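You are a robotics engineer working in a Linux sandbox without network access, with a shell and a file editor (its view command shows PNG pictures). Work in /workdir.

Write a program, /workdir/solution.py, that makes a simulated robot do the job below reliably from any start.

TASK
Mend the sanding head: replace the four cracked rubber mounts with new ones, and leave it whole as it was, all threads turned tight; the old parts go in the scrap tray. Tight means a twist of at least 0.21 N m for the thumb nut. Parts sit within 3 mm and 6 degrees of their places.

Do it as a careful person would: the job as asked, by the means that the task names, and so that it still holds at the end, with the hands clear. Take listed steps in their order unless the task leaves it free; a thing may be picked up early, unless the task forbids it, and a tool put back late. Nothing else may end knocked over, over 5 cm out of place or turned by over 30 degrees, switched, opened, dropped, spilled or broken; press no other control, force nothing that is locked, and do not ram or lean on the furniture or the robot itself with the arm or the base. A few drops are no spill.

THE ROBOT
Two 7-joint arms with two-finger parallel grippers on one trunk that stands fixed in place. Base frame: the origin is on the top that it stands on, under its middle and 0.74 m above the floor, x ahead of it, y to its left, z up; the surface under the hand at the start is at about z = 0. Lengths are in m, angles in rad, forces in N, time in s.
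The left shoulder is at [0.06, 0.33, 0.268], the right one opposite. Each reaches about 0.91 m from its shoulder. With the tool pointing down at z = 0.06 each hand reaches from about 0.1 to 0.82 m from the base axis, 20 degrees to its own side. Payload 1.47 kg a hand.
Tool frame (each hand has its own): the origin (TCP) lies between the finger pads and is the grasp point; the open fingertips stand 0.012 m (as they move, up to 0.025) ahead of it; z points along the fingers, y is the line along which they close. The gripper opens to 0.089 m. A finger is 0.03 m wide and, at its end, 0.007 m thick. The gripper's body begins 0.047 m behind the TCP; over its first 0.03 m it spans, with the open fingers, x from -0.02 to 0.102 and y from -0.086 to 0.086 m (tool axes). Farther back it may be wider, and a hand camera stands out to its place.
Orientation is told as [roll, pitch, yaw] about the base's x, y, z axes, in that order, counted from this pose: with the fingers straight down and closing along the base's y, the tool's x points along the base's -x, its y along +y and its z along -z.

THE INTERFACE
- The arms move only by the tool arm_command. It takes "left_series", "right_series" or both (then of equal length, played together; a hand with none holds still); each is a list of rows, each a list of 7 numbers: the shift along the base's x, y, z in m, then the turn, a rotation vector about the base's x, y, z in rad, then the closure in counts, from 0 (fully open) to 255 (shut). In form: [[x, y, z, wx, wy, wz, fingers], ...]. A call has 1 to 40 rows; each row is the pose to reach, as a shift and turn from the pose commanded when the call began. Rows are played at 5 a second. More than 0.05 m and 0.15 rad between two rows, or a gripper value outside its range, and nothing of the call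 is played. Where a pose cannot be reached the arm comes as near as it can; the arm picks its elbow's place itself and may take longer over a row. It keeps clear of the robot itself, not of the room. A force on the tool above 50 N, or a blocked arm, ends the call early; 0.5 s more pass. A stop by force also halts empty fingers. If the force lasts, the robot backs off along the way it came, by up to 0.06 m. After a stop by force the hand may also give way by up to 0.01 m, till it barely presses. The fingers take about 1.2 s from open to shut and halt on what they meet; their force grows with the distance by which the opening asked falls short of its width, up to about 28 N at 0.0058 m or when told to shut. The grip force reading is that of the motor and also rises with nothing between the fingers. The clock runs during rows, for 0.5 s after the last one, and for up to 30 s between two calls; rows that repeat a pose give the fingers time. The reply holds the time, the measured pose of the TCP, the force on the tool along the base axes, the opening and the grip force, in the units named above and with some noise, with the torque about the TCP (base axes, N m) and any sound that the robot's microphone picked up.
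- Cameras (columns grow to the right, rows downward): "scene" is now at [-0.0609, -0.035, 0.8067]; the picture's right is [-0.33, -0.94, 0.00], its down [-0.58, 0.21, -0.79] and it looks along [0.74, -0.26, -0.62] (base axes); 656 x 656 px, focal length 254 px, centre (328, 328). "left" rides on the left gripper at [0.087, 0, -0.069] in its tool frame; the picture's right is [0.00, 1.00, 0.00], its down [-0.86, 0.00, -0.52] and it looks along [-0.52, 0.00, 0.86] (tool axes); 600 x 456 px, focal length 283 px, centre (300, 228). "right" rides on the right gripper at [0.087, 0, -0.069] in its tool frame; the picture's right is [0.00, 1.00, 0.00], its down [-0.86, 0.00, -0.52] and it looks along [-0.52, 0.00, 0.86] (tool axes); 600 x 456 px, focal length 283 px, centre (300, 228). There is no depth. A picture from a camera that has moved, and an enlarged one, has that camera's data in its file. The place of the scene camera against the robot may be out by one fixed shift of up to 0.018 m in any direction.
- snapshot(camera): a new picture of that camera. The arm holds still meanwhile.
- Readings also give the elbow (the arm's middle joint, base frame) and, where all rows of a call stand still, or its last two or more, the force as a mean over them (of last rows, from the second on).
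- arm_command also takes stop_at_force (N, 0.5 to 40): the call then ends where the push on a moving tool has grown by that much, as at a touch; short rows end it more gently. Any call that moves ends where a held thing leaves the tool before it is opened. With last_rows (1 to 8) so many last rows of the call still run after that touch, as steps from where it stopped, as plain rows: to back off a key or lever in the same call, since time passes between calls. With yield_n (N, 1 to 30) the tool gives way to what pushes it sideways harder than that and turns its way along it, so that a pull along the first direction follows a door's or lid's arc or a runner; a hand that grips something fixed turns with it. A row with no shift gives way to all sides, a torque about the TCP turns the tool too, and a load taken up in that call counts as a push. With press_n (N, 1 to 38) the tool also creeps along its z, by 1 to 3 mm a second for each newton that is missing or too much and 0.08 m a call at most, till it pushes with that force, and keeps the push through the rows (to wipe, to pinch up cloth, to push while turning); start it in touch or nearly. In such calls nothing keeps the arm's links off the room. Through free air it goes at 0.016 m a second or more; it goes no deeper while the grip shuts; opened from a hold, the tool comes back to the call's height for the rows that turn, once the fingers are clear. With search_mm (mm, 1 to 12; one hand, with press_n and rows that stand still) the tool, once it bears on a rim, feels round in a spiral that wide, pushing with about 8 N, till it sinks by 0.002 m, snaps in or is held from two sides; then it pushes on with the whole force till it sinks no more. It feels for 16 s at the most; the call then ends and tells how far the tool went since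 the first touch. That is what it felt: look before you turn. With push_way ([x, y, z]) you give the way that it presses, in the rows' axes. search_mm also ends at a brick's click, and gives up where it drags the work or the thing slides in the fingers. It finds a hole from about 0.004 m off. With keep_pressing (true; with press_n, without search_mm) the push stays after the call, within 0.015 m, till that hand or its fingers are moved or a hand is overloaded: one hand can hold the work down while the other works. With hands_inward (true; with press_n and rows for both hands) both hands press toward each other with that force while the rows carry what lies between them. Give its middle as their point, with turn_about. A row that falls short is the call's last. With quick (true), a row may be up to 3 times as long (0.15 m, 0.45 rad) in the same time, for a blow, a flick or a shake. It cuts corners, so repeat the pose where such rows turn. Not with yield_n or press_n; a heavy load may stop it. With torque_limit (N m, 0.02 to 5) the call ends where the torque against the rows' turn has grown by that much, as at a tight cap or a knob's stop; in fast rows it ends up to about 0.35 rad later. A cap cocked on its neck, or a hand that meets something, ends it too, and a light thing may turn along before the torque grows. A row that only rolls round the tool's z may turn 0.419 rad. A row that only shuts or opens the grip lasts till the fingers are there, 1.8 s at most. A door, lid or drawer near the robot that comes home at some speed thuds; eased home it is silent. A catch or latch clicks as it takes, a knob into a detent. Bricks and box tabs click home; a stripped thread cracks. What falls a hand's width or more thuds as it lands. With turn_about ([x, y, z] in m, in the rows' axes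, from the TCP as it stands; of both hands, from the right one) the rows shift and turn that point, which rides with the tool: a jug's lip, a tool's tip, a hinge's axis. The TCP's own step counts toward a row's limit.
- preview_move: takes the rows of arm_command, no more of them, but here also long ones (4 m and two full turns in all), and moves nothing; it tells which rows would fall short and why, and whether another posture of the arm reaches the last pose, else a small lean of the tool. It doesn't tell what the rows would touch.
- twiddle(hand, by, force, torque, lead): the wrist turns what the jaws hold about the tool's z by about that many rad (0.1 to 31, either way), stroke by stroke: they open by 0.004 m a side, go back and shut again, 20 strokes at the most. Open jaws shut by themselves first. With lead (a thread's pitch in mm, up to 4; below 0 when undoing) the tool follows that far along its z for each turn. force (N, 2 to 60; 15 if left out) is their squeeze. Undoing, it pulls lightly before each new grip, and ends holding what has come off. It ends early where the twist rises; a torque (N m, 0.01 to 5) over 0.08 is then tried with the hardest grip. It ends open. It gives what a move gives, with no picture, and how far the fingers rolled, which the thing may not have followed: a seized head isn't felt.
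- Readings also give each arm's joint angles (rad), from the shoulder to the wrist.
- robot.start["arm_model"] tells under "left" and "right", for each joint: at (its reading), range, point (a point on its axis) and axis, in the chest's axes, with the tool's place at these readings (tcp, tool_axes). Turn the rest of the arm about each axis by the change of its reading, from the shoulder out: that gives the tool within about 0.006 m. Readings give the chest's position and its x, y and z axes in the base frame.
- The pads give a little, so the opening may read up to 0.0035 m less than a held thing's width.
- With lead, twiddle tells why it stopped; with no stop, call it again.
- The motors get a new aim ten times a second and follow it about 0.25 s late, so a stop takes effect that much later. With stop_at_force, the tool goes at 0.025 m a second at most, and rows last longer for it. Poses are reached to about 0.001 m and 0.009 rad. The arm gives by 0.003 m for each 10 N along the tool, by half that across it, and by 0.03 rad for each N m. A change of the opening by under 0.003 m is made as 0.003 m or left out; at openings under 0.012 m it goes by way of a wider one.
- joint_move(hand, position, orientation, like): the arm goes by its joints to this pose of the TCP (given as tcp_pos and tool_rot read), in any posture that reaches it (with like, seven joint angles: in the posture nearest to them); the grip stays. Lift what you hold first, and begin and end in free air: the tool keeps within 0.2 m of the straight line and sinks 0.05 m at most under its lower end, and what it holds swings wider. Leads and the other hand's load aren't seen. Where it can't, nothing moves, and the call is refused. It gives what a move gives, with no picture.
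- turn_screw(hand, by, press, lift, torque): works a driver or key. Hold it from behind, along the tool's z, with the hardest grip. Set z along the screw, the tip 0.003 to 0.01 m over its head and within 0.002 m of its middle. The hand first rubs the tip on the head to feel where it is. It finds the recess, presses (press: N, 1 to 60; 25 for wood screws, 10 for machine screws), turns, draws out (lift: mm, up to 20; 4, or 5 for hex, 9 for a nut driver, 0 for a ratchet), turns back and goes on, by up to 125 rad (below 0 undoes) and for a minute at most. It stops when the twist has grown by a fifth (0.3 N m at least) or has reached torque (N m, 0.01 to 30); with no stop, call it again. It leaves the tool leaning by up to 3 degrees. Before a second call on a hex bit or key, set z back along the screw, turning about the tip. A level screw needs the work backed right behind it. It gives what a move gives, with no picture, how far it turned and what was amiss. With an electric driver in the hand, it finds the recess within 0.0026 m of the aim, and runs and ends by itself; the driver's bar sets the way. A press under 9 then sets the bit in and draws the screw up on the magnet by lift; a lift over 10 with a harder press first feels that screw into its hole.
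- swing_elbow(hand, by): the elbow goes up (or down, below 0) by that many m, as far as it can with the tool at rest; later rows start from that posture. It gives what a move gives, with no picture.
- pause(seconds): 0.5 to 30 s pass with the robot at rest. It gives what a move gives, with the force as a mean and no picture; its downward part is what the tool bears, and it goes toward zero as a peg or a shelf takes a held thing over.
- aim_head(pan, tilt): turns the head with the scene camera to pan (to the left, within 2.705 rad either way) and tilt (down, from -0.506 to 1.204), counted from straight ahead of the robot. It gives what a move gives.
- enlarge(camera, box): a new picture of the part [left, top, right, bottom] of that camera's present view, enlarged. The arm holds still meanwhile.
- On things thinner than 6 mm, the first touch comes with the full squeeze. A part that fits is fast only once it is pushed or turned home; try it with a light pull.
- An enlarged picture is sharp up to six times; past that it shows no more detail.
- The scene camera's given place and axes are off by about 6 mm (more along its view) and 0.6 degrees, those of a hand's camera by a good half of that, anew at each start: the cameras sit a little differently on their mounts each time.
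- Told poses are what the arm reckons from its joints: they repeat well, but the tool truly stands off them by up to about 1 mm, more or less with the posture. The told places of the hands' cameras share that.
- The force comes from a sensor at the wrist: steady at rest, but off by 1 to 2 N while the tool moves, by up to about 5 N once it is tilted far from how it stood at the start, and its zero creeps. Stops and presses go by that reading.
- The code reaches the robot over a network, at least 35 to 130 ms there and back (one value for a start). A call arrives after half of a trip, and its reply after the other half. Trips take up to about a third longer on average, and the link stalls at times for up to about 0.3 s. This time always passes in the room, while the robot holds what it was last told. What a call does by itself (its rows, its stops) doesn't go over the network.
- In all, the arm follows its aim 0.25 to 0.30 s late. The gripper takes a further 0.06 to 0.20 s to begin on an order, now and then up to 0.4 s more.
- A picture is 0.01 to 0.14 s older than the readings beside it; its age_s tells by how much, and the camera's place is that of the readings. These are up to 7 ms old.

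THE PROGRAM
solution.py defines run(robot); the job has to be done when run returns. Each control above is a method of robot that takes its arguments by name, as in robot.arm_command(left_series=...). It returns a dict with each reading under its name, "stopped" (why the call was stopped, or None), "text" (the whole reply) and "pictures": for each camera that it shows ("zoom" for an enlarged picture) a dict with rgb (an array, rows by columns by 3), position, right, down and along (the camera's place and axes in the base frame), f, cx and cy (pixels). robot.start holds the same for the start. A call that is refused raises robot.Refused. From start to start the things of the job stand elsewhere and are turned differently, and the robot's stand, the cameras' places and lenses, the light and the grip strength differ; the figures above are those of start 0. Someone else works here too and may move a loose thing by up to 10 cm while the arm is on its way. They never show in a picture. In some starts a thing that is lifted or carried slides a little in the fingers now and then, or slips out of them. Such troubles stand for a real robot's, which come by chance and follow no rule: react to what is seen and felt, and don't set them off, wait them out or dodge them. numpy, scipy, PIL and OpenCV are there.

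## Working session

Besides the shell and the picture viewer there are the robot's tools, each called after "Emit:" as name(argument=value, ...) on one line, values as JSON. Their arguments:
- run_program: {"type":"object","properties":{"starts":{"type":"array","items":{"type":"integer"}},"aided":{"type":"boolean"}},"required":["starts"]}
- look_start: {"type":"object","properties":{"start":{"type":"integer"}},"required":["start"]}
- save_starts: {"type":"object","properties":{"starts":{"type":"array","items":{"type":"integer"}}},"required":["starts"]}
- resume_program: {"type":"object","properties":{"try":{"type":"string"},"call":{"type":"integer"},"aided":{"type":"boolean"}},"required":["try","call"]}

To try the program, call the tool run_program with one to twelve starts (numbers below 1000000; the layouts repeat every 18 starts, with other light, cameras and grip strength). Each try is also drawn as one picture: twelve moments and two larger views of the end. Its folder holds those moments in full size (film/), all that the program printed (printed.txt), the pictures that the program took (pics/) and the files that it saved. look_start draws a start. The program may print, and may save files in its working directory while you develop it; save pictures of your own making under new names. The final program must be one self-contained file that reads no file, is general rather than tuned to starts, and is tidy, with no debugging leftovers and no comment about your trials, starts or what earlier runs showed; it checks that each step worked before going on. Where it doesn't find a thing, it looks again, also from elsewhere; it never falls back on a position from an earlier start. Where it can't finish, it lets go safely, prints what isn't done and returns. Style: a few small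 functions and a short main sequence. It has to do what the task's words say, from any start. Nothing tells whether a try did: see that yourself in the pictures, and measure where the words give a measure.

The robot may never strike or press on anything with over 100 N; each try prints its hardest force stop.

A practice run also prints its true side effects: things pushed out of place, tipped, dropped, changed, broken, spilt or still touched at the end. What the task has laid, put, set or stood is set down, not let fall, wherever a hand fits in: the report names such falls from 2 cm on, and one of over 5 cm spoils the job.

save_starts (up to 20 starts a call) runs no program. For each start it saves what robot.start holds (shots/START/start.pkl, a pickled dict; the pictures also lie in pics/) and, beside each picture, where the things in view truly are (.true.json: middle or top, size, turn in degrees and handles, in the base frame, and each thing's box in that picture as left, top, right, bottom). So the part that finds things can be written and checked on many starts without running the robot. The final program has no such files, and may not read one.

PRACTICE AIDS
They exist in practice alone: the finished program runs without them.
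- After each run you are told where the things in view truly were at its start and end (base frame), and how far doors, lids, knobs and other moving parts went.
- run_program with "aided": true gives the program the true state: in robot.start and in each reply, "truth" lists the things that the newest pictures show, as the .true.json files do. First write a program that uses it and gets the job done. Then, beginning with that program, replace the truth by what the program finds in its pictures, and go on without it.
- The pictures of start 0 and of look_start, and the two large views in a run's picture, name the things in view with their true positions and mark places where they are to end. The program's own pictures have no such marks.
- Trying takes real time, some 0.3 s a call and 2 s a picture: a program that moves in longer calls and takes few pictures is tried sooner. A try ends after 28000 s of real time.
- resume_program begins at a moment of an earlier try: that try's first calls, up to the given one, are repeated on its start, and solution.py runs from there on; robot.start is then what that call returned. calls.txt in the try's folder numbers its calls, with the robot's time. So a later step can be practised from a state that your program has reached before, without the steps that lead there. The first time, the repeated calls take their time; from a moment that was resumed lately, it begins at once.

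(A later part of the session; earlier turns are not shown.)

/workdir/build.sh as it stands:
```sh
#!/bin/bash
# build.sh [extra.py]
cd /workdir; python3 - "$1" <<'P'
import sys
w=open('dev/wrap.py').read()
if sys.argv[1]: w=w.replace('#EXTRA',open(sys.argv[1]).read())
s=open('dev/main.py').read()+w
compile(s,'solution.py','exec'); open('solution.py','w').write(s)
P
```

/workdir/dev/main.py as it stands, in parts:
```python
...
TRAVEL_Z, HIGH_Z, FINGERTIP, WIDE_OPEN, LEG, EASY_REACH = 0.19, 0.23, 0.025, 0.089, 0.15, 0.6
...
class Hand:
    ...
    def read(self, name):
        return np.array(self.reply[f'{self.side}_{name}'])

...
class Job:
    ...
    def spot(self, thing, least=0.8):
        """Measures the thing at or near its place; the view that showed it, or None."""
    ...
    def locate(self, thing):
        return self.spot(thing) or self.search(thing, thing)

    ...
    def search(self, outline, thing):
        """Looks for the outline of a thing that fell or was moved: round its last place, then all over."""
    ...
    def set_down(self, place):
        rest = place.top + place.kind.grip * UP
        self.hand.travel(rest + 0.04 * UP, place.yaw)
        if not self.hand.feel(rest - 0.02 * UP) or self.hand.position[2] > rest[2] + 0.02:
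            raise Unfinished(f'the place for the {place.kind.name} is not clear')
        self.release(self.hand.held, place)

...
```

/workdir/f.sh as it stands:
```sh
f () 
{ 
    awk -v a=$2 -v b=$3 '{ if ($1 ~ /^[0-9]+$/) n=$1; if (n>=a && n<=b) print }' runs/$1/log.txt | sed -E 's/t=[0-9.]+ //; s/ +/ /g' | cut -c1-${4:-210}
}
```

```bash
cd /workdir; python3 ev.py 055 22; grep -c leant runs/055*/log.txt | grep -v ":0"
```

```text
== 055_start3006 END calls 438 real 1096 t=1076.3 searches 2 homes 8 err mean 0.4
    197 spot block score 0.87 share 0.46 err [0.4 0.1] yaw -0.3 tilt 0 moved 0.3
    223 spot block score 0.87 share 0.55 err [0.  0.2] yaw -0.4 tilt 0 moved 0.4
    248 spot block score 0.91 share 0.52 err [0.2 0.3] yaw -0.5 tilt 0 moved 0.2
    275 spot block score 0.92 share 0.54 err [0.3 0.3] yaw -0.4 tilt 0 moved 0.1
    301 spot plate score 0.86 share 0.52 err [0.4 0.1] yaw 0.1 tilt 0 moved 1.0
    422 release pad dz -2.2
== 055_start3008 END calls 530 real 1158 t=1150.8 searches 4 homes 8 err mean 0.6
== 055_start3010 END calls 445 real 1021 t=1054.5 searches 1 homes 8 err mean 0.6
    38 NOSPOT block score 0.75 share 0.33 err [ 0.8 -0.5] yaw 0.2 tilt 0 moved 9.1
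    38 SEARCH block
    46 spot block score 0.82 share 0.34 err [ 1.2 -0.7] yaw 0.2 tilt 0 moved 0.4
    46 FOUND block [ 0.3102 -0.3597  0.016 ] err [ 1.2 -0.7] yaw 0.2 tilt 0
    209 spot block score 0.83 share 0.29 err [ 0.8 -1. ] yaw 0.2 tilt 0 moved 0.5
    235 spot block score 0.84 share 0.29 err [ 0.7 -0.8] yaw 0.2 tilt 0 moved 0.2
    260 spot block score 0.88 share 0.38 err [ 1.1 -1.1] yaw 0.2 tilt 0 moved 0.5
    263 spot new mount score 0.91 share 1.00 err [-0.1 -0.3] yaw 0.0 tilt 0 moved 10.3
    285 spot block score 0.92 share 0.43 err [ 1.  -0.9] yaw 0.3 tilt 0 moved 0.3
== 055_start3011 END calls 434 real 1012 t=1040.0 searches 3 homes 8 err mean 0.5
== 055_start3012 END calls 530 real 1133 t=1154.5 searches 4 homes 8 err mean 1.4
== 055_start3014 END calls 432 real 1014 t=1059.7 searches 0 homes 8 err mean 0.6
== 055_start3016 END calls 512 real 1065 t=1107.8 searches 0 homes 8 err mean 0.7
    65 release pad dz 3.6
    296 spot new mount score 0.87 share 1.00 err [0.5 0.3] yaw 0.0 tilt 0 moved 9.0
== 055_start3017 END calls 480 real 1144 t=1136.8 searches 3 homes 8 err mean 1.3
    35 NOSPOT block score 0.78 share 0.38 err [-0.2 -0.2] yaw -0.4 tilt 0 moved 2.7
    35 SEARCH block
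    43 FOUND block [ 0.3866 -0.2696  0.016 ] err [ 0.6 -0.6] yaw -0.5 tilt 0
    288 spot block score 0.86 share 0.51 err [ 0.7 -0.4] yaw -0.4 tilt 0 moved 0.1
    320 RAISE Lost the plate is not where it was seen in pick
    321 SEARCH plate
    329 FOUND plate [ 0.3232 -0.4966  0.01  ] err [-0.8  0.4] yaw -0.8 tilt 0
    336 SLID plate [0. 0.] err [-0.8  0.4] yaw -0.8 tilt 0 r 0.31
    343 spot plate score 0.83 share 0.23 err [-0.8  1. ] yaw -0.8 tilt 0 moved 0.2
== 055_start3018 END calls 550 real 1086 t=1139.5 searches 1 homes 8 err mean 0.7
    337 spot new mount score 0.90 share 1.00 err [0.2 0.7] yaw 0.0 tilt 0 moved 9.2
    419 RAISE Lost the nut is not in the fingers in pick
    420 SEARCH nut
    428 FOUND nut [ 0.2497 -0.035   0.012 ] err [-0.3  0. ] yaw 0.0 tilt 0
== 055_start3019 END calls 561 real 1284 t=1348.4 searches 3 homes 8 err mean 1.8
    44 [set_down pad] w=0.0 heard: thud; stopped in row 7 (right hand): the held thing left the tool; the commanded pose is now the measured one
    44 RAISE Lost the pad is not in the fingers in set_down
    45 SEARCH pad
    56 NOSPOT pad score 0.55 share 0.08 err [9.8 7.5] yaw 5.1 tilt 27 moved 10.6
    78 spot pad score 0.56 share 0.11 err [7.8 7.5] yaw 4.1 tilt 27 moved 8.8
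    78 FOUND pad [ 0.3908 -0.2365  0.034 ] err [7.8 7.5] yaw 4.1 tilt 27
    89 NOSPOT pad score 0.79 share 0.33 err [7.5 0.3] yaw -7.8 tilt 27 moved 7.2
    89 GRAB pad [ 0.3908 -0.2365  0.0584]
    97 grabbed 0.0545
    97 LAY pad [ 0.2856 -0.0812  0.034 ]
    104 release pad dz -8.6
    110 spot pad score 0.90 share 0.67 err [-3.5  1.6] yaw 0.0 tilt 15 moved 11.9
    113 spot pad score 0.92 share 0.66 err [-3.1  2. ] yaw 0.1 tilt 15 moved 0.5
    126 release pad dz 17.1
    270 release old mount dz -2.2
    404 release plate dz 5.3
    502 RAISE Lost the pad is not where it was seen in pick
    503 SEARCH pad
    511 spot pad score 0.66 share 0.50 err [-3.   2.5] yaw 0.2 tilt 15 moved 2.8
    511 FOUND pad [ 0.312  -0.1295  0.034 ] err [-3.   2.5] yaw 0.2 tilt 15
    523 spot pad score 0.95 share 0.65 err [-2.8  2. ] yaw 0.2 tilt 15 moved 0.5
== 055_start3022 END calls 436 real 985 t=1014.3 searches 1 homes 8 err mean 0.5
== 055_start3023 END calls 436 real 1020 t=1048.1 searches 1 homes 8 err mean 0.5
    46 release pad dz 18.0
```

```bash
cd /workdir; source f.sh; f 055_start3023 38 48 200 | cut -c1-200; echo; f 055_start3019 114 128 200; echo; f 055_start3019 398 420 200
```

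```text
 38 arm_com p=[ 0.5051 -0.4143 0.176 ] r=[-0.004 0.004 2.349] F=[ 0.3 -0.1 0. ] w=0.084 q=[-0.03 0. -0.16 2.2 0. 0.94 0.61] {'stop_at_force': 10} 
 39 arm_com p=[ 0.5057 -0.4138 0.1389] r=[-0.004 0.004 2.349] F=[0.1 0. 0.1] w=0.084 q=[-0.03 0.06 -0.16 2.24 0.01 0.83 0.6 ] {'stop_at_force': 6} 
 40 arm_com p=[ 0.5053 -0.4138 0.139 ] r=[-0.002 0.003 2.354] F=[ 0.1 -0.4 0.3] w=0.0581 q=[-0.03 0.06 -0.16 2.24 0.01 0.83 0.59] 
 41 arm_com p=[ 0.5056 -0.4141 0.1506] r=[-0.002 0.003 2.354] F=[ 0.3 -0.3 -1.1] w=0.0581 q=[-0.03 0.04 -0.16 2.23 0.01 0.87 0.6 ] ['heard: pop']
 T sanding p [0.506, -0.414, 0.136] y-45.0 t0
 42 arm_com p=[ 0.5053 -0.4137 0.1902] r=[0. 0.002 2.354] F=[ 0.3 -0.3 -1. ] w=0.0581 q=[-0.03 -0.01 -0.16 2.17 -0. 0.98 0.6 ] 
 T sanding p [0.506, -0.414, 0.175] y-45.0 t0
set_down pad
 43 arm_com p=[ 0.2583 -0.1157 0.1904] r=[-0.002 -0.005 -2.358] F=[ 0.2 -0.2 -0.6] w=0.0581 q=[ 0.6 -0.6 0.21 2.68 0.14 1.06 -0.08] 
 T sanding p [0.258, -0.116, 0.176] y45.0 t1
 44 arm_com p=[ 0.2597 -0.1163 0.0724] r=[ 0.004 0. -2.361] F=[ 0.4 -0.2 -0.8] w=0.0581 q=[ 0.58 -0.31 0.27 2.86 0.14 0.58 -0.06] 
 T sanding p [0.26, -0.116, 0.058] y45.0 t0
 45 arm_com p=[ 0.2595 -0.1163 0.0499] r=[ 0.003 -0.005 -2.361] F=[-0.3 -0.4 1.3] w=0.0492 q=[ 0.56 -0.22 0.29 2.87 0.12 0.48 -0.04] {'stop_at_force': 4} ["stopped in row 10 (right hand): the force on
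 T sanding p [0.26, -0.116, 0.017] y45.0 t1
 46 arm_com p=[ 0.2594 -0.1164 0.05 ] r=[ 0.003 -0.004 -2.361] F=[-0.2 -0.5 0.8] w=0.0492 q=[ 0.56 -0.22 0.29 2.87 0.12 0.48 -0.04] {'stop_at_force': 4} ["stopped in row 2 (right hand): the force on t
release pad dz 18.0
 47 arm_com p=[ 0.2594 -0.1164 0.0499] r=[ 0.003 -0.005 -2.361] F=[ 0.1 -0.1 -0.1] w=0.0836 q=[ 0.56 -0.22 0.29 2.87 0.12 0.48 -0.04] 
 T sanding p [0.26, -0.116, 0.017] y45.0 t0
 48 arm_com p=[ 0.2594 -0.116 0.0802] r=[ 0.002 0.005 -2.361] F=[ 0.3 -0.2 -0.3] w=0.0836 q=[ 0.58 -0.34 0.27 2.86 0.15 0.61 -0.07] 
pick nut

 114 arm_com p=[ 0.2801 -0.0911 0.1899] r=[ 0.002 -0.005 -2.354] F=[0.2 0. 0.3] w=0.0841 q=[ 0.46 -0.48 0.34 2.58 0.18 1.03 -0.11] 
 115 arm_com p=[ 0.28 -0.0913 0.1898] r=[ 0.002 -0.005 -2.353] F=[ 0. -0.3 0.2] w=0.0841 q=[ 0.46 -0.48 0.34 2.58 0.18 1.03 -0.12] 
 116 arm_com p=[ 0.28 -0.0909 0.0687] r=[-0.002 0. -2.353] F=[-0.2 0.1 0.5] w=0.0841 q=[ 0.44 -0.18 0.41 2.75 0.14 0.56 -0.06] {'stop_at_force': 10} 
 117 arm_com p=[ 0.28 -0.0911 0.0325] r=[-0.002 0.002 -2.353] F=[ 0. -0.1 0.3] w=0.0841 q=[ 0.41 -0.04 0.43 2.77 0.04 0.41 0. ] {'stop_at_force': 6} 
 118 arm_com p=[ 0.2804 -0.0912 0.0335] r=[ 0. 0.002 -2.353] F=[-0.3 -0.7 3.2] w=0.0528 q=[ 0.41 -0.04 0.43 2.77 0.05 0.41 0. ] 
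 T sanding p [0.281, -0.091, 0.017] y45.0 t11
 119 pause p=[ 0.2804 -0.0911 0.0335] r=[ 0. 0.002 -2.353] F=[-0.8 -0.9 3.4] w=0.0525 q=[ 0.41 -0.04 0.43 2.77 0.05 0.41 0. ] 
 120 snapshot
grip pad score 0.83 share 0.47 err [-3.3 3.9] yaw 0.1 tilt 11 off 4.5
 121 arm_com p=[ 0.2798 -0.0915 0.0439] r=[ 0. 0.002 -2.353] F=[ 0.1 -0.1 -0.4] w=0.0525 q=[ 0.42 -0.09 0.43 2.77 0.09 0.45 -0.02] 
 T sanding p [0.281, -0.092, 0.028] y45.0 t11
 122 arm_com p=[ 0.2794 -0.0915 0.1899] r=[-0.004 -0.002 -2.353] F=[ 0.1 -0.2 -0.5] w=0.0493 q=[ 0.47 -0.48 0.34 2.59 0.18 1.02 -0.12] 
 T sanding p [0.28, -0.092, 0.158] y45.0 t1
set_down pad
 123 arm_com p=[ 0.2859 -0.0813 0.1897] r=[-0.004 -0.002 -2.353] F=[-0.1 0.1 -0.1] w=0.0493 q=[ 0.46 -0.44 0.35 2.55 0.18 1.01 -0.11] 
 T sanding p [0.286, -0.082, 0.158] y45.0 t1
 124 arm_com p=[ 0.2852 -0.0812 0.0716] r=[ 0.002 0. -2.353] F=[-0.1 -0.2 -0.1] w=0.0493 q=[ 0.43 -0.16 0.42 2.72 0.12 0.57 -0.04] 
 T sanding p [0.285, -0.081, 0.04] y45.0 t0
 125 arm_com p=[ 0.2851 -0.081 0.0491] r=[ 0.002 -0.002 -2.353] F=[-0.1 -0.4 1.1] w=0.0493 q=[ 0.41 -0.07 0.44 2.73 0.06 0.48 0. ] {'stop_at_force': 4} ["stopped in row 10 (right hand): the force on t
 T sanding p [0.285, -0.081, 0.017] y45.0 t0
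 126 arm_com p=[ 0.2851 -0.0811 0.0491] r=[ 0.002 -0.002 -2.353] F=[ 0.1 -0.6 1. ] w=0.0493 q=[ 0.41 -0.07 0.44 2.73 0.06 0.48 0. ] {'stop_at_force': 4} ["stopped in row 2 (right hand): the force on t
release pad dz 17.1
 127 arm_com p=[ 0.285 -0.0811 0.049 ] r=[ 0.002 -0.002 -2.353] F=[ 0.2 -0.2 0.2] w=0.0835 q=[ 0.41 -0.07 0.44 2.73 0.06 0.48 0. ] 
 128 arm_com p=[ 0.2854 -0.0812 0.0784] r=[ 0.002 0. -2.353] F=[-0.1 -0.1 0.2] w=0.0835 q=[ 0.43 -0.18 0.42 2.71 0.13 0.6 -0.04] 
pick nut

 398 arm_com p=[ 0.4705 -0.3777 0.1893] r=[0.002 0. 2.358] F=[ 0.3 -0.1 0.4] w=0.058 q=[-2.31 0.23 2.24 2.31 -0.22 0.99 0.84] 
 T pad plate [0.47, -0.378, 0.166] y-45.0 t0
 399 arm_com p=[ 0.4699 -0.378 0.1646] r=[0. 0.002 2.358] F=[ 0.2 -0.1 0.5] w=0.058 q=[-2.29 0.19 2.19 2.35 -0.19 0.91 0.82] 
 T pad plate [0.47, -0.378, 0.141] y-45.0 t0
 400 arm_com p=[ 0.4698 -0.3778 0.1328] r=[0.002 0. 2.36 ] F=[ 0.1 -0.5 0.2] w=0.058 q=[-2.24 0.1 2.13 2.4 -0.12 0.8 0.76] {'stop_at_force': 4} ["stopped in row 14 (right hand): the force on the tool 
 401 arm_com p=[ 0.4702 -0.3779 0.1329] r=[0.002 0. 2.36 ] F=[ 0.1 -0.2 0.3] w=0.058 q=[-2.23 0.1 2.12 2.39 -0.12 0.8 0.75] {'stop_at_force': 4} ["stopped in row 2 (right hand): the force on the tool 
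 402 arm_com p=[ 0.4703 -0.3786 0.132 ] r=[0.014 0. 2.36 ] F=[0.3 0.3 8.5] w=0.058 q=[-2.1 0.1 2. 2.38 -0.14 0.81 0.78] {'press_n': 8, 'search_mm': 4} ['the right tool went since the first touch: [-0.
 T new rubbe [0.501, -0.436, 0.092] y48.0 t0; new rubbe [0.439, -0.322, 0.092] y180.0 t1; new rubbe [0.527, -0.409, 0.092] y-87.0 t0; new rubbe [0.414, -0.348, 0.092] y46.0 t0; pad plate [0.47, -0.379
 403 arm_com p=[ 0.4707 -0.3768 0.1333] r=[0.023 0.005 2.295] F=[ 1.6 -1.3 0.2] w=0.058 q=[-2.07 0.11 1.97 2.38 -0.17 0.83 0.87] {'press_n': 8, 'search_mm': 4} ['the right tool went since the first to
 T new rubbe [0.5, -0.435, 0.093] y49.0 t5; new rubbe [0.44, -0.32, 0.093] y180.0 t8; new rubbe [0.526, -0.411, 0.093] y-87.0 t5; new rubbe [0.415, -0.345, 0.093] y42.0 t8; pad plate [0.47, -0.377, 0.
 404 arm_com p=[ 0.4695 -0.378 0.1318] r=[0.021 0.011 2.353] F=[ 2.1 0.9 -0.1] w=0.058 q=[-2.01 0.14 1.92 2.39 -0.21 0.82 0.84] {'press_n': 8, 'search_mm': 8} ['the right tool went since the first tou
 T new rubbe [0.501, -0.435, 0.092] y51.0 t0; new rubbe [0.439, -0.322, 0.092] y-179.0 t1; new rubbe [0.527, -0.41, 0.092] y-85.0 t0; new rubbe [0.413, -0.347, 0.092] y42.0 t1; pad plate [0.469, -0.37
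release plate dz 5.3
 405 arm_com p=[ 0.4696 -0.378 0.1317] r=[0.021 0.011 2.353] F=[0.2 0.3 2.2] w=0.0716 q=[-2.01 0.14 1.92 2.39 -0.21 0.82 0.84] 
 T new rubbe [0.439, -0.322, 0.092] y-179.0 t0; new rubbe [0.413, -0.347, 0.092] y42.0 t0
 406 arm_com p=[ 0.4691 -0.378 0.1617] r=[ 0.004 -0.004 2.353] F=[0.2 0.2 2.2] w=0.0716 q=[-2.07 0.26 1.99 2.35 -0.3 0.93 0.9 ] 
 407 arm_com p=[ 0.4695 -0.3781 0.1897] r=[0.002 0. 2.353] F=[0.4 0.2 2.1] w=0.0716 q=[-2.1 0.33 2.05 2.3 -0.34 1.02 0.94] 
 408 arm_com p=[ 0.4696 -0.3782 0.1897] r=[0.002 0. 2.353] F=[0.3 0.2 2.2] w=0.0 q=[-2.1 0.33 2.05 2.3 -0.34 1.02 0.94] 
 409 arm_com p=[ 0.4552 -0.3638 0.1902] r=[0. 0.002 2.36 ] F=[0.4 0.4 2.1] w=0.0 q=[-2.15 0.38 2.14 2.35 -0.37 1.03 1. ] 
 410 arm_com p=[ 0.4556 -0.3632 0.1382] r=[0.002 0. 2.36 ] F=[0.4 0.1 2.9] w=0.0 q=[-2.08 0.26 2.01 2.43 -0.31 0.85 0.94] {'stop_at_force': 4} ["stopped in row 20 (right hand): the force on the tool c
 T new rubbe [0.414, -0.347, 0.092] y42.0 t0
 411 arm_com p=[ 0.4556 -0.363 0.1382] r=[0.002 0. 2.36 ] F=[0.2 0.5 2.8] w=0.0 q=[-2.08 0.26 2.01 2.43 -0.31 0.85 0.94] {'stop_at_force': 4} ["stopped in row 2 (right hand): the force on the tool cha
home plate dz -0.8
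pick washer
 412 arm_com p=[ 0.4546 -0.3634 0.19 ] r=[0. 0.002 2.36 ] F=[0.2 0.2 2.1] w=0.0 q=[-2.14 0.39 2.13 2.35 -0.39 1.03 1.01] 
 413 arm_com p=[0.2037 0.0856 0.1901] r=[0.004 0.003 2.358] F=[-0.3 -0.2 2.1] w=0.0 q=[-1.43 0.06 2.68 2.21 -0.03 0.99 2.05] 
 414 pause p=[0.2032 0.0851 0.19 ] r=[0.001 0. 2.36 ] F=[0.1 0.2 2.3] w=0.0 q=[-1.43 0.06 2.68 2.22 -0.03 0.98 2.05] 
 415 enlarge
 T thick was [0.255, 0.036, 0.003] y45.0 t0
spot washer score 0.67 share 0.98 err [-1.1 0.6] yaw 0.0 tilt 0 moved 1.2
 416 arm_com p=[0.2541 0.0363 0.1902] r=[-0.004 0. -2.353] F=[0.1 0.1 2.2] w=0.0 q=[-1.27 0.19 2.38 2.3 -0.16 0.98 0.42] 
 417 arm_com p=[0.2541 0.0363 0.1902] r=[-0.004 0. -2.353] F=[0.2 0.2 2.4] w=0.038 q=[-1.27 0.19 2.38 2.3 -0.16 0.98 0.42] 
 418 arm_com p=[0.2536 0.0361 0.0407] r=[-0.004 0. -2.355] F=[0.1 0.3 2.5] w=0.038 q=[-1.32 -0.23 2.43 2.45 0.3 0.54 0.07] {'stop_at_force': 10} 
 419 arm_com p=[0.2541 0.0365 0.0259] r=[-0.004 0. -2.353] F=[0.2 0.3 2.4] w=0.038 q=[-1.35 -0.28 2.47 2.44 0.38 0.5 0.02] {'stop_at_force': 6} 
 420 arm_com p=[0.2542 0.0366 0.026 ] r=[-0.004 0. -2.353] F=[0.2 0. 2.5] w=0.0241 q=[-1.35 -0.28 2.47 2.44 0.38 0.5 0.02] 
 T thick was [0.254, 0.036, 0.003] y45.0 t0
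```

```bash
cd /workdir; python3 - <<'E'
s=open('dev/main.py').read()
def rep(a,b):
    global s
    assert s.count(a)==1,a
    s=s.replace(a,b)
rep("self.hand.position[2] > rest[2] + 0.02:","self.hand.position[2] > rest[2] + FINGERTIP:")
rep("return self.spot(thing) or self.search(thing, thing)","return self.spot(thing, 0.7) or self.search(thing, thing)")
open('dev/main.py','w').write(s)
E
./build.sh
```

```text
(no output)
```

Emit:
run_program(starts=[3025,3027,3031,3033,3038,3039,3042,3046,3047,3050,3053,3058], aided=true)

```text
start 3025: the program ran to its end; ended at 1160 s after 547 calls; force stops 0; side effects: none; picture: runs/056_start3025/film.png
truly, at the start (base frame, m): new rubber mount middle [0.467, 0.289, 0.028], turned 52.0 degrees; new rubber mount middle [0.432, 0.317, 0.028], turned 52.0 degrees; new rubber mount middle [0.396, 0.345, 0.028], turned 52.0 degrees; new rubber mount middle [0.361, 0.372, 0.028], turned 52.0 degrees; pad plate middle [0.484, 0.435, 0.109], turned 45.0 degrees; sanding pad middle [0.484, 0.435, 0.124], turned 45.0 degrees; cracked rubber mount middle [0.453, 0.378, 0.092], turned 45.0 degrees; cracked rubber mount middle [0.515, 0.492, 0.092], turned 45.0 degrees; scrap tray top [0.656, 0.525, 0.004], turned 38.0 degrees; leaflet middle [0.371, 0.578, 0.133], turned 46.0 degrees; spares block middle [0.401, 0.315, 0.008], turned 52.0 degrees; leaflet middle [-0.006, 0.459, 0.811], turned 45.0 degrees
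truly, at the end (base frame, m): new rubber mount middle [0.54, 0.466, 0.092], turned -59.0 degrees; new rubber mount middle [0.454, 0.378, 0.092], turned 46.0 degrees; pad plate middle [0.485, 0.435, 0.109], turned 45.0 degrees; sanding pad middle [0.485, 0.435, 0.124], turned 46.0 degrees; cracked rubber mount middle [0.621, 0.537, 0.022], turned 135.0 degrees; cracked rubber mount middle [0.658, 0.49, 0.022], turned 120.0 degrees; cracked rubber mount middle [0.653, 0.562, 0.022], turned -15.0 degrees; cracked rubber mount middle [0.69, 0.514, 0.022], turned -41.0 degrees; scrap tray top [0.656, 0.526, 0.004], turned 38.0 degrees; scrap tray middle [0.656, 0.526, 0.015], turned 38.0 degrees; walnut panel middle [0.753, 0.626, 0.047], turned 45.0 degrees; walnut panel middle [0.718, 0.661, 0.047], turned 45.0 degrees; cross bar middle [0.805, 0.588, 0.015], turned 45.0 degrees; cross bar middle [0.841, 0.552, 0.015], turned 45.0 degrees; walnut panel middle [0.682, 0.697, 0.047], turned 45.0 degrees; panel rack middle [0.7, 0.679, 0.012], turned 45.0 degrees

start 3027: the program ran to its end; ended at 1144 s after 537 calls; force stops 0; side effects: none; picture: runs/056_start3027/film.png
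truly, at the start (base frame, m): new rubber mount middle [0.46, 0.228, 0.028], turned 34.0 degrees; new rubber mount middle [0.435, 0.265, 0.028], turned 34.0 degrees; new rubber mount middle [0.409, 0.303, 0.028], turned 34.0 degrees; new rubber mount middle [0.384, 0.34, 0.028], turned 34.0 degrees; pad plate middle [0.484, 0.435, 0.109], turned 45.0 degrees; sanding pad middle [0.484, 0.435, 0.124], turned 45.0 degrees; cracked rubber mount middle [0.453, 0.378, 0.092], turned 45.0 degrees; cracked rubber mount middle [0.428, 0.404, 0.092], turned 45.0 degrees; cracked rubber mount middle [0.541, 0.466, 0.092], turned 45.0 degrees; cracked rubber mount middle [0.515, 0.492, 0.092], turned 45.0 degrees; scrap tray top [0.6, 0.567, 0.004], turned 54.0 degrees; leaflet middle [0.301, 0.653, 0.133], turned 38.0 degrees; spares block middle [0.405, 0.273, 0.008], turned 34.0 degrees; leaflet middle [-0.006, 0.459, 0.811], turned 45.0 degrees
truly, at the end (base frame, m): new rubber mount middle [0.453, 0.379, 0.092], turned -120.0 degrees; new rubber mount middle [0.541, 0.466, 0.092], turned 120.0 degrees; pad plate middle [0.485, 0.435, 0.109], turned 45.0 degrees; sanding pad middle [0.485, 0.435, 0.124], turned 45.0 degrees; cracked rubber mount middle [0.563, 0.567, 0.022], turned 135.0 degrees; cracked rubber mount middle [0.611, 0.533, 0.022], turned -135.0 degrees; cracked rubber mount middle [0.587, 0.601, 0.022], turned -120.0 degrees; cracked rubber mount middle [0.636, 0.564, 0.022], turned -135.0 degrees; scrap tray top [0.6, 0.567, 0.004], turned 54.0 degrees; scrap tray middle [0.6, 0.567, 0.015], turned 54.0 degrees; walnut panel middle [0.753, 0.626, 0.047], turned 45.0 degrees; walnut panel middle [0.718, 0.661, 0.047], turned 45.0 degrees; cross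 bar middle [0.805, 0.588, 0.015], turned 45.0 degrees; cross bar middle [0.841, 0.552, 0.015], turned 45.0 degrees; walnut panel middle [0.682, 0.697, 0.047], turned 45.0 degrees; panel rack middle [0.7, 0.679, 0.012], turned 45.0 degrees

start 3031: the program ran to its end; ended at 1158 s after 563 calls; force stops 0; side effects: none; picture: runs/056_start3031/film.png
truly, at the start (base frame, m): new rubber mount middle [0.492, 0.23, 0.028], turned 48.0 degrees; new rubber mount middle [0.458, 0.26, 0.028], turned 48.0 degrees; new rubber mount middle [0.425, 0.29, 0.028], turned 48.0 degrees; new rubber mount middle [0.391, 0.32, 0.028], turned 48.0 degrees; pad plate middle [0.484, 0.435, 0.109], turned 45.0 degrees; sanding pad middle [0.484, 0.435, 0.124], turned 45.0 degrees; scrap tray top [0.554, 0.579, 0.004], turned -98.0 degrees; spares block middle [0.428, 0.261, 0.008], turned 48.0 degrees; leaflet middle [0.273, 0.698, 0.133], turned 40.0 degrees; scrap tray middle [0.554, 0.579, 0.015], turned -98.0 degrees
truly, at the end (base frame, m): new rubber mount middle [0.454, 0.379, 0.092], turned -120.0 degrees; new rubber mount middle [0.541, 0.466, 0.092], turned 135.0 degrees; pad plate middle [0.484, 0.435, 0.109], turned 45.0 degrees; sanding pad middle [0.484, 0.435, 0.124], turned 45.0 degrees; cracked rubber mount middle [0.521, 0.564, 0.022], turned -15.0 degrees; cracked rubber mount middle [0.58, 0.555, 0.022], turned 30.0 degrees; cracked rubber mount middle [0.527, 0.603, 0.022], turned 30.0 degrees; cracked rubber mount middle [0.586, 0.595, 0.022], turned 0.0 degrees; scrap tray top [0.554, 0.579, 0.004], turned -98.0 degrees; walnut panel middle [0.753, 0.626, 0.047], turned 45.0 degrees; scrap tray middle [0.554, 0.579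, 0.015], turned -98.0 degrees; walnut panel middle [0.718, 0.661, 0.047], turned 45.0 degrees; cross bar middle [0.805, 0.588, 0.015], turned 45.0 degrees; cross bar middle [0.841, 0.552, 0.015], turned 45.0 degrees; walnut panel middle [0.682, 0.697, 0.047], turned 45.0 degrees; panel rack middle [0.7, 0.679, 0.012], turned 45.0 degrees

start 3033: the program ran to its end; ended at 1163 s after 530 calls; force stops 0; side effects: none; picture: runs/056_start3033/film.png
truly, at the start (base frame, m): new rubber mount middle [0.494, 0.241, 0.028], turned 46.0 degrees; new rubber mount middle [0.462, 0.273, 0.028], turned 46.0 degrees; new rubber mount middle [0.429, 0.304, 0.028], turned 46.0 degrees; new rubber mount middle [0.397, 0.335, 0.028], turned 46.0 degrees; pad plate middle [0.484, 0.435, 0.109], turned 45.0 degrees; sanding pad middle [0.484, 0.435, 0.124], turned 45.0 degrees; cracked rubber mount middle [0.515, 0.492, 0.092], turned 45.0 degrees; scrap tray top [0.589, 0.58, 0.004], turned 54.0 degrees; leaflet middle [0.333, 0.609, 0.133], turned 42.0 degrees
truly, at the end (base frame, m): new rubber mount middle [0.541, 0.466, 0.092], turned -120.0 degrees; new rubber mount middle [0.453, 0.378, 0.092], turned 135.0 degrees; pad plate middle [0.484, 0.434, 0.109], turned 45.0 degrees; sanding pad middle [0.484, 0.434, 0.124], turned 45.0 degrees; cracked rubber mount middle [0.553, 0.582, 0.022], turned -15.0 degrees; cracked rubber mount middle [0.602, 0.547, 0.022], turned 150.0 degrees; cracked rubber mount middle [0.576, 0.614, 0.022], turned 45.0 degrees; cracked rubber mount middle [0.625, 0.58, 0.022], turned -15.0 degrees; scrap tray top [0.589, 0.58, 0.004], turned 54.0 degrees; scrap tray middle [0.589, 0.58, 0.015], turned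 54.0 degrees; walnut panel middle [0.753, 0.626, 0.047], turned 45.0 degrees; walnut panel middle [0.718, 0.661, 0.047], turned 45.0 degrees; cross bar middle [0.805, 0.588, 0.015], turned 45.0 degrees; cross bar middle [0.841, 0.552, 0.015], turned 45.0 degrees; walnut panel middle [0.682, 0.697, 0.047], turned 45.0 degrees; panel rack middle [0.7, 0.679, 0.012], turned 45.0 degrees

start 3038: the program ran to its end; ended at 1138 s after 529 calls; force stops 0; side effects: none; picture: runs/056_start3038/film.png
truly, at the start (base frame, m): new rubber mount middle [0.503, 0.212, 0.028], turned 36.0 degrees; new rubber mount middle [0.476, 0.248, 0.028], turned 36.0 degrees; new rubber mount middle [0.449, 0.284, 0.028], turned 36.0 degrees; new rubber mount middle [0.423, 0.32, 0.028], turned 36.0 degrees; pad plate middle [0.484, 0.435, 0.109], turned 45.0 degrees; sanding pad middle [0.484, 0.435, 0.124], turned 45.0 degrees; cracked rubber mount middle [0.453, 0.378, 0.092], turned 45.0 degrees; cracked rubber mount middle [0.428, 0.404, 0.092], turned 45.0 degrees; cracked rubber mount middle [0.515, 0.492, 0.092], turned 45.0 degrees; scrap tray top [0.627, 0.558, 0.004], turned 46.0 degrees; leaflet middle [0.336, 0.638, 0.133], turned 48.0 degrees
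truly, at the end (base frame, m): new rubber mount middle [0.453, 0.379, 0.092], turned -120.0 degrees; new rubber mount middle [0.541, 0.466, 0.092], turned 121.0 degrees; pad plate middle [0.485, 0.434, 0.109], turned 45.0 degrees; sanding pad middle [0.485, 0.434, 0.124], turned 45.0 degrees; cracked rubber mount middle [0.591, 0.566, 0.022], turned 0.0 degrees; cracked rubber mount middle [0.634, 0.523, 0.022], turned 135.0 degrees; cracked rubber mount middle [0.618, 0.594, 0.022], turned 45.0 degrees; cracked rubber mount middle [0.662, 0.553, 0.022], turned -15.0 degrees; scrap tray top [0.627, 0.558, 0.004], turned 46.0 degrees; scrap tray middle [0.627, 0.558, 0.015], turned 46.0 degrees; walnut panel middle [0.753, 0.626, 0.047], turned 45.0 degrees; walnut panel middle [0.718, 0.661, 0.047], turned 45.0 degrees; cross bar middle [0.805, 0.588, 0.015], turned 45.0 degrees; cross bar middle [0.841, 0.552, 0.015], turned 45.0 degrees; walnut panel middle [0.682, 0.697, 0.047], turned 45.0 degrees; panel rack middle [0.7, 0.679, 0.012], turned 45.0 degrees

start 3039: the program ran to its end; ended at 1105 s after 509 calls; force stops 0; side effects: none; picture: runs/056_start3039/film.png
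truly, at the start (base frame, m): new rubber mount middle [0.541, 0.259, 0.028], turned 67.0 degrees; new rubber mount middle [0.5, 0.276, 0.028], turned 67.0 degrees; new rubber mount middle [0.458, 0.294, 0.028], turned 67.0 degrees; new rubber mount middle [0.417, 0.311, 0.028], turned 67.0 degrees; pad plate middle [0.484, 0.435, 0.109], turned 45.0 degrees; sanding pad middle [0.484, 0.435, 0.124], turned 45.0 degrees; cracked rubber mount middle [0.453, 0.378, 0.092], turned 45.0 degrees; cracked rubber mount middle [0.428, 0.404, 0.092], turned 45.0 degrees; scrap tray top [0.667, 0.485, 0.004], turned -42.0 degrees; leaflet middle [0.369, 0.593, 0.133], turned 41.0 degrees; spares block middle [0.471, 0.267, 0.008], turned 67.0 degrees
truly, at the end (base frame, m): new rubber mount middle [0.453, 0.378, 0.092], turned -105.0 degrees; new rubber mount middle [0.541, 0.467, 0.092], turned 150.0 degrees; pad plate middle [0.484, 0.435, 0.109], turned 46.0 degrees; sanding pad middle [0.484, 0.435, 0.124], turned 45.0 degrees; cracked rubber mount middle [0.672, 0.522, 0.022], turned 30.0 degrees; cracked rubber mount middle [0.632, 0.477, 0.022], turned 45.0 degrees; cracked rubber mount middle [0.702, 0.495, 0.022], turned 45.0 degrees; cracked rubber mount middle [0.661, 0.45, 0.022], turned 45.0 degrees; scrap tray top [0.667, 0.486, 0.004], turned -42.0 degrees; scrap tray middle [0.667, 0.486, 0.015], turned -42.0 degrees; walnut panel middle [0.753, 0.626, 0.047], turned 45.0 degrees; walnut panel middle [0.718, 0.661, 0.047], turned 45.0 degrees; cross bar middle [0.805, 0.588, 0.015], turned 45.0 degrees; cross bar middle [0.841, 0.552, 0.015], turned 45.0 degrees; walnut panel middle [0.682, 0.697, 0.047], turned 45.0 degrees; panel rack middle [0.7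, 0.679, 0.012], turned 45.0 degrees

start 3042: the program ran to its end; ended at 1091 s after 468 calls; force stops 0; side effects: none; picture: runs/056_start3042/film.png
truly, at the start (base frame, m): new rubber mount middle [0.39, -0.343, 0.028], turned -35.0 degrees; new rubber mount middle [0.416, -0.307, 0.028], turned -35.0 degrees; new rubber mount middle [0.442, -0.27, 0.028], turned -35.0 degrees; new rubber mount middle [0.469, -0.233, 0.028], turned -35.0 degrees; pad plate middle [0.506, -0.414, 0.109], turned -45.0 degrees; sanding pad middle [0.506, -0.414, 0.124], turned -45.0 degrees; cracked rubber mount middle [0.449, -0.383, 0.092], turned -45.0 degrees; cracked rubber mount middle [0.474, -0.357, 0.092], turned -45.0 degrees; cracked rubber mount middle [0.537, -0.47, 0.092], turned -45.0 degrees; cracked rubber mount middle [0.562, -0.445, 0.092], turned -45.0 degrees; scrap tray top [0.667, -0.493, 0.004], turned 127.0 degrees; spares block middle [0.413, -0.277, 0.008], turned -35.0 degrees; scrap tray middle [0.667, -0.493, 0.015], turned 127.0 degrees
truly, at the end (base frame, m): new rubber mount middle [0.449, -0.382, 0.092], turned 59.0 degrees; new rubber mount middle [0.562, -0.445, 0.092], turned -75.0 degrees; new rubber mount middle [0.474, -0.357, 0.092], turned -45.0 degrees; new rubber mount middle [0.536, -0.47, 0.092], turned -75.0 degrees; pad plate middle [0.506, -0.414, 0.109], turned -45.0 degrees; sanding pad middle [0.506, -0.414, 0.124], turned -45.0 degrees; cracked rubber mount middle [0.678, -0.459, 0.022], turned 15.0 degrees; cracked rubber mount middle [0.631, -0.495, 0.022], turned 135.0 degrees; cracked rubber mount middle [0.703, -0.491, 0.022], turned -134.0 degrees; cracked rubber mount middle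 [0.655, -0.527, 0.022], turned 165.0 degrees; scrap tray top [0.667, -0.493, 0.004], turned 127.0 degrees; walnut panel middle [0.696, -0.682, 0.047], turned -45.0 degrees; scrap tray middle [0.667, -0.493, 0.015], turned 127.0 degrees; walnut panel middle [0.732, -0.647, 0.047], turned -45.0 degrees; cross bar middle [0.659, -0.734, 0.015], turned -45.0 degrees; cross bar middle [0.622, -0.771, 0.015], turned -45.0 degrees

start 3046: the program ran to its end; ended at 1041 s after 433 calls; force stops 0; side effects: none; picture: runs/056_start3046/film.png
truly, at the start (base frame, m): new rubber mount middle [0.274, -0.42, 0.028], turned -47.0 degrees; new rubber mount middle [0.307, -0.389, 0.028], turned -47.0 degrees; new rubber mount middle [0.339, -0.359, 0.028], turned -47.0 degrees; new rubber mount middle [0.372, -0.328, 0.028], turned -47.0 degrees; pad plate middle [0.506, -0.414, 0.109], turned -45.0 degrees; sanding pad middle [0.506, -0.414, 0.124], turned -45.0 degrees; cracked rubber mount middle [0.449, -0.383, 0.092], turned -45.0 degrees; cracked rubber mount middle [0.474, -0.357, 0.092], turned -45.0 degrees; cracked rubber mount middle [0.562, -0.445, 0.092], turned -45.0 degrees; scrap tray top [0.61, -0.56, 0.004], turned -40.0 degrees; spares block middle [0.309, -0.359, 0.008], turned -47.0 degrees; scrap tray middle [0.61, -0.56, 0.015], turned -40.0 degrees
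truly, at the end (base frame, m): new rubber mount middle [0.536, -0.47, 0.092], turned -45.0 degrees; new rubber mount middle [0.449, -0.383, 0.092], turned -45.0 degrees; new rubber mount middle [0.562, -0.445, 0.092], turned -45.0 degrees; new rubber mount middle [0.474, -0.357, 0.092], turned 45.0 degrees; pad plate middle [0.506, -0.414, 0.109], turned -45.0 degrees; sanding pad middle [0.506, -0.414, 0.124], turned -45.0 degrees; cracked rubber mount middle [0.614, -0.524, 0.022], turned 45.0 degrees; cracked rubber mount middle [0.575, -0.569, 0.022], turned 45.0 degrees; cracked rubber mount middle [0.645, -0.55, 0.022], turned -45.0 degrees; cracked rubber mount middle [0.605, -0.595, 0.022], turned -45.0 degrees; scrap tray top [0.61, -0.56, 0.004], turned -40.0 degrees; scrap tray middle [0.61, -0.56, 0.015], turned -40.0 degrees; walnut panel middle [0.696, -0.682, 0.047], turned -45.0 degrees; walnut panel middle [0.732, -0.647, 0.047], turned -45.0 degrees; cross bar middle [0.659, -0.734, 0.015], turned -45.0 degrees; cross bar middle [0.622, -0.771, 0.015], turned -45.0 degrees

start 3047: the program ran to its end; ended at 1055 s after 434 calls; force stops 0; side effects: none; picture: runs/056_start3047/film.png
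truly, at the start (base frame, m): new rubber mount middle [0.351, -0.393, 0.028], turned -40.0 degrees; new rubber mount middle [0.38, -0.359, 0.028], turned -40.0 degrees; new rubber mount middle [0.409, -0.325, 0.028], turned -40.0 degrees; new rubber mount middle [0.438, -0.291, 0.028], turned -40.0 degrees; pad plate middle [0.506, -0.414, 0.109], turned -45.0 degrees; sanding pad middle [0.506, -0.414, 0.124], turned -45.0 degrees; cracked rubber mount middle [0.449, -0.383, 0.092], turned -45.0 degrees; cracked rubber mount middle [0.474, -0.357, 0.092], turned -45.0 degrees; cracked rubber mount middle [0.537, -0.47, 0.092], turned -45.0 degrees; scrap tray top [0.617, -0.55, 0.004], turned -52.0 degrees; leaflet middle [0.705, -0.258, 0.133], turned -47.0 degrees; spares block middle [0.379, -0.329, 0.008], turned -40.0 degrees
truly, at the end (base frame, m): new rubber mount middle [0.537, -0.47, 0.092], turned -45.0 degrees; new rubber mount middle [0.562, -0.445, 0.092], turned 165.0 degrees; new rubber mount middle [0.474, -0.357, 0.092], turned -135.0 degrees; new rubber mount middle [0.449, -0.383, 0.092], turned 45.0 degrees; pad plate middle [0.506, -0.414, 0.109], turned -45.0 degrees; sanding pad middle [0.506, -0.414, 0.124], turned -45.0 degrees; cracked rubber mount middle [0.607, -0.585, 0.022], turned -165.0 degrees; cracked rubber mount middle [0.654, -0.548, 0.022], turned -45.0 degrees; cracked rubber mount middle [0.581, -0.553, 0.022], turned 45.0 degrees; cracked rubber mount middle [0.628, -0.516, 0.022], turned 44.0 degrees; scrap tray top [0.617, -0.55, 0.004], turned -52.0 degrees; scrap tray middle [0.617, -0.55, 0.015], turned -52.0 degrees; walnut panel middle [0.696, -0.682, 0.047], turned -45.0 degrees; walnut panel middle [0.732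, -0.647, 0.047], turned -45.0 degrees; cross bar middle [0.659, -0.734, 0.015], turned -45.0 degrees; cross bar middle [0.622, -0.771, 0.015], turned -45.0 degrees

start 3050: the program ran to its end; ended at 1025 s after 436 calls; force stops 0; side effects: none; picture: runs/056_start3050/film.png
truly, at the start (base frame, m): new rubber mount middle [0.378, -0.437, 0.028], turned -36.0 degrees; new rubber mount middle [0.404, -0.401, 0.028], turned -36.0 degrees; new rubber mount middle [0.431, -0.364, 0.028], turned -36.0 degrees; new rubber mount middle [0.457, -0.328, 0.028], turned -36.0 degrees; pad plate middle [0.541, -0.449, 0.109], turned -45.0 degrees; sanding pad middle [0.541, -0.449, 0.124], turned -45.0 degrees; cracked rubber mount middle [0.484, -0.418, 0.092], turned -45.0 degrees; cracked rubber mount middle [0.51, -0.392, 0.092], turned -45.0 degrees; cracked rubber mount middle [0.572, -0.506, 0.092], turned -45.0 degrees; scrap tray top [0.46, -0.563, 0.004], turned -124.0 degrees; spares block middle [0.401, -0.371, 0.008], turned -36.0 degrees; scrap tray middle [0.46, -0.563, 0.015], turned -124.0 degrees
truly, at the end (base frame, m): new rubber mount middle [0.572, -0.506, 0.092], turned -45.0 degrees; new rubber mount middle [0.51, -0.392, 0.092], turned -29.0 degrees; new rubber mount middle [0.597, -0.48, 0.092], turned -75.0 degrees; new rubber mount middle [0.484, -0.418, 0.092], turned 60.0 degrees; pad plate middle [0.541, -0.449, 0.109], turned -45.0 degrees; sanding pad middle [0.541, -0.449, 0.124], turned -45.0 degrees; cracked rubber mount middle [0.424, -0.563, 0.022], turned -30.0 degrees; cracked rubber mount middle [0.474, -0.596, 0.022], turned -30.0 degrees; cracked rubber mount middle [0.446, -0.53, 0.022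], turned -30.0 degrees; cracked rubber mount middle [0.496, -0.564, 0.022], turned -30.0 degrees; scrap tray top [0.46, -0.563, 0.004], turned -124.0 degrees; scrap tray middle [0.46, -0.563, 0.015], turned -124.0 degrees; walnut panel middle [0.732, -0.718, 0.047], turned -45.0 degrees; walnut panel middle [0.767, -0.682, 0.047], turned -45.0 degrees; cross bar middle [0.694, -0.769, 0.015], turned -45.0 degrees; cross bar middle [0.658, -0.806, 0.015], turned -45.0 degrees

start 3053: the program ran to its end; ended at 522 s after 220 calls; force stops 0; side effects: none; picture: runs/056_start3053/film.png
truly, at the start (base frame, m): new rubber mount middle [0.353, -0.331, 0.028], turned -45.0 degrees; new rubber mount middle [0.385, -0.299, 0.028], turned -45.0 degrees; new rubber mount middle [0.416, -0.267, 0.028], turned -45.0 degrees; new rubber mount middle [0.448, -0.236, 0.028], turned -45.0 degrees; pad plate middle [0.506, -0.414, 0.109], turned -45.0 degrees; sanding pad middle [0.506, -0.414, 0.124], turned -45.0 degrees; cracked rubber mount middle [0.449, -0.383, 0.092], turned -45.0 degrees; cracked rubber mount middle [0.474, -0.357, 0.092], turned -45.0 degrees; cracked rubber mount middle [0.537, -0.47, 0.092], turned -45.0 degrees; cracked rubber mount middle [0.562, -0.445, 0.092], turned -45.0 degrees; scrap tray top [0.593, -0.554, 0.004], turned 147.0 degrees; spares block middle [0.386, -0.269, 0.008], turned -45.0 degrees; leaflet middle [0.693, -0.246, 0.133], turned -46.0 degrees; scrap tray middle [0.593, -0.554, 0.015], turned 147.0 degrees
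truly, at the end (base frame, m): new rubber mount middle [0.353, -0.331, 0.028], turned -45.0 degrees; new rubber mount middle [0.385, -0.299, 0.028], turned -45.0 degrees; new rubber mount middle [0.416, -0.267, 0.028], turned -45.0 degrees; new rubber mount middle [0.448, -0.236, 0.028], turned -45.0 degrees; pad plate middle [0.506, -0.414, 0.109], turned -45.0 degrees; thick washer middle [0.506, -0.414, 0.117], turned -45.0 degrees; thumb nut middle [0.397, -0.394, 0.006], turned 26.0 degrees; sanding pad middle [0.247, -0.128, 0.017], turned 45.0 degrees; cracked rubber mount middle [0.45, -0.383, 0.092], turned -44.0 degrees; cracked rubber mount middle [0.475, -0.357, 0.092], turned -45.0 degrees; cracked rubber mount middle [0.562, -0.445, 0.092], turned -45.0 degrees; scrap tray top [0.593, -0.554, 0.004], turned 147.0 degrees; spares block middle [0.386, -0.269, 0.008], turned -45.0 degrees; scrap tray middle [0.593, -0.554, 0.015], turned 147.0 degrees; leaflet middle [0.693, -0.246, 0.133], turned -46.0 degrees
Stopped: the nut is not where it was seen. Not done: take apart, scrap old mounts, fit new mounts, put together, check and withdraw

start 3058: the program ran to its end; ended at 1030 s after 435 calls; force stops 0; side effects: none; picture: runs/056_start3058/film.png
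truly, at the start (base frame, m): new rubber mount middle [0.359, -0.329, 0.028], turned -65.0 degrees; new rubber mount middle [0.4, -0.31, 0.028], turned -65.0 degrees; new rubber mount middle [0.441, -0.291, 0.028], turned -65.0 degrees; new rubber mount middle [0.481, -0.272, 0.028], turned -65.0 degrees; pad plate middle [0.506, -0.414, 0.109], turned -45.0 degrees; sanding pad middle [0.506, -0.414, 0.124], turned -45.0 degrees; cracked rubber mount middle [0.449, -0.383, 0.092], turned -45.0 degrees; cracked rubber mount middle [0.474, -0.357, 0.092], turned -45.0 degrees; cracked rubber mount middle [0.537, -0.47, 0.092], turned -45.0 degrees; scrap tray top [0.58, -0.565, 0.004], turned -63.0 degrees; spares block middle [0.412, -0.282, 0.008], turned -65.0 degrees
truly, at the end (base frame, m): new rubber mount middle [0.45, -0.382, 0.092], turned 31.0 degrees; new rubber mount middle [0.562, -0.445, 0.092], turned -75.0 degrees; new rubber mount middle [0.475, -0.357, 0.092], turned 46.0 degrees; new rubber mount middle [0.537, -0.47, 0.092], turned 45.0 degrees; pad plate middle [0.506, -0.413, 0.109], turned -45.0 degrees; sanding pad middle [0.506, -0.413, 0.124], turned -45.0 degrees; cracked rubber mount middle [0.597, -0.533, 0.022], turned 0.0 degrees; cracked rubber mount middle [0.544, -0.56, 0.022], turned 90.0 degrees; cracked rubber mount middle [0.617, -0.569, 0.022], turned -158.0 degrees; cracked rubber mount middle [0.563, -0.596, 0.022], turned 60.0 degrees; scrap tray top [0.58, -0.565, 0.004], turned -63.0 degrees; scrap tray middle [0.58, -0.565, 0.015], turned -63.0 degrees; walnut panel middle [0.697, -0.682, 0.047], turned -45.0 degrees; walnut panel middle [0.732, -0.647, 0.047], turned -45.0 degrees; cross bar middle [0.659, -0.734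, 0.015], turned -45.0 degrees; cross bar middle [0.622, -0.771, 0.015], turned -45.0 degrees
```

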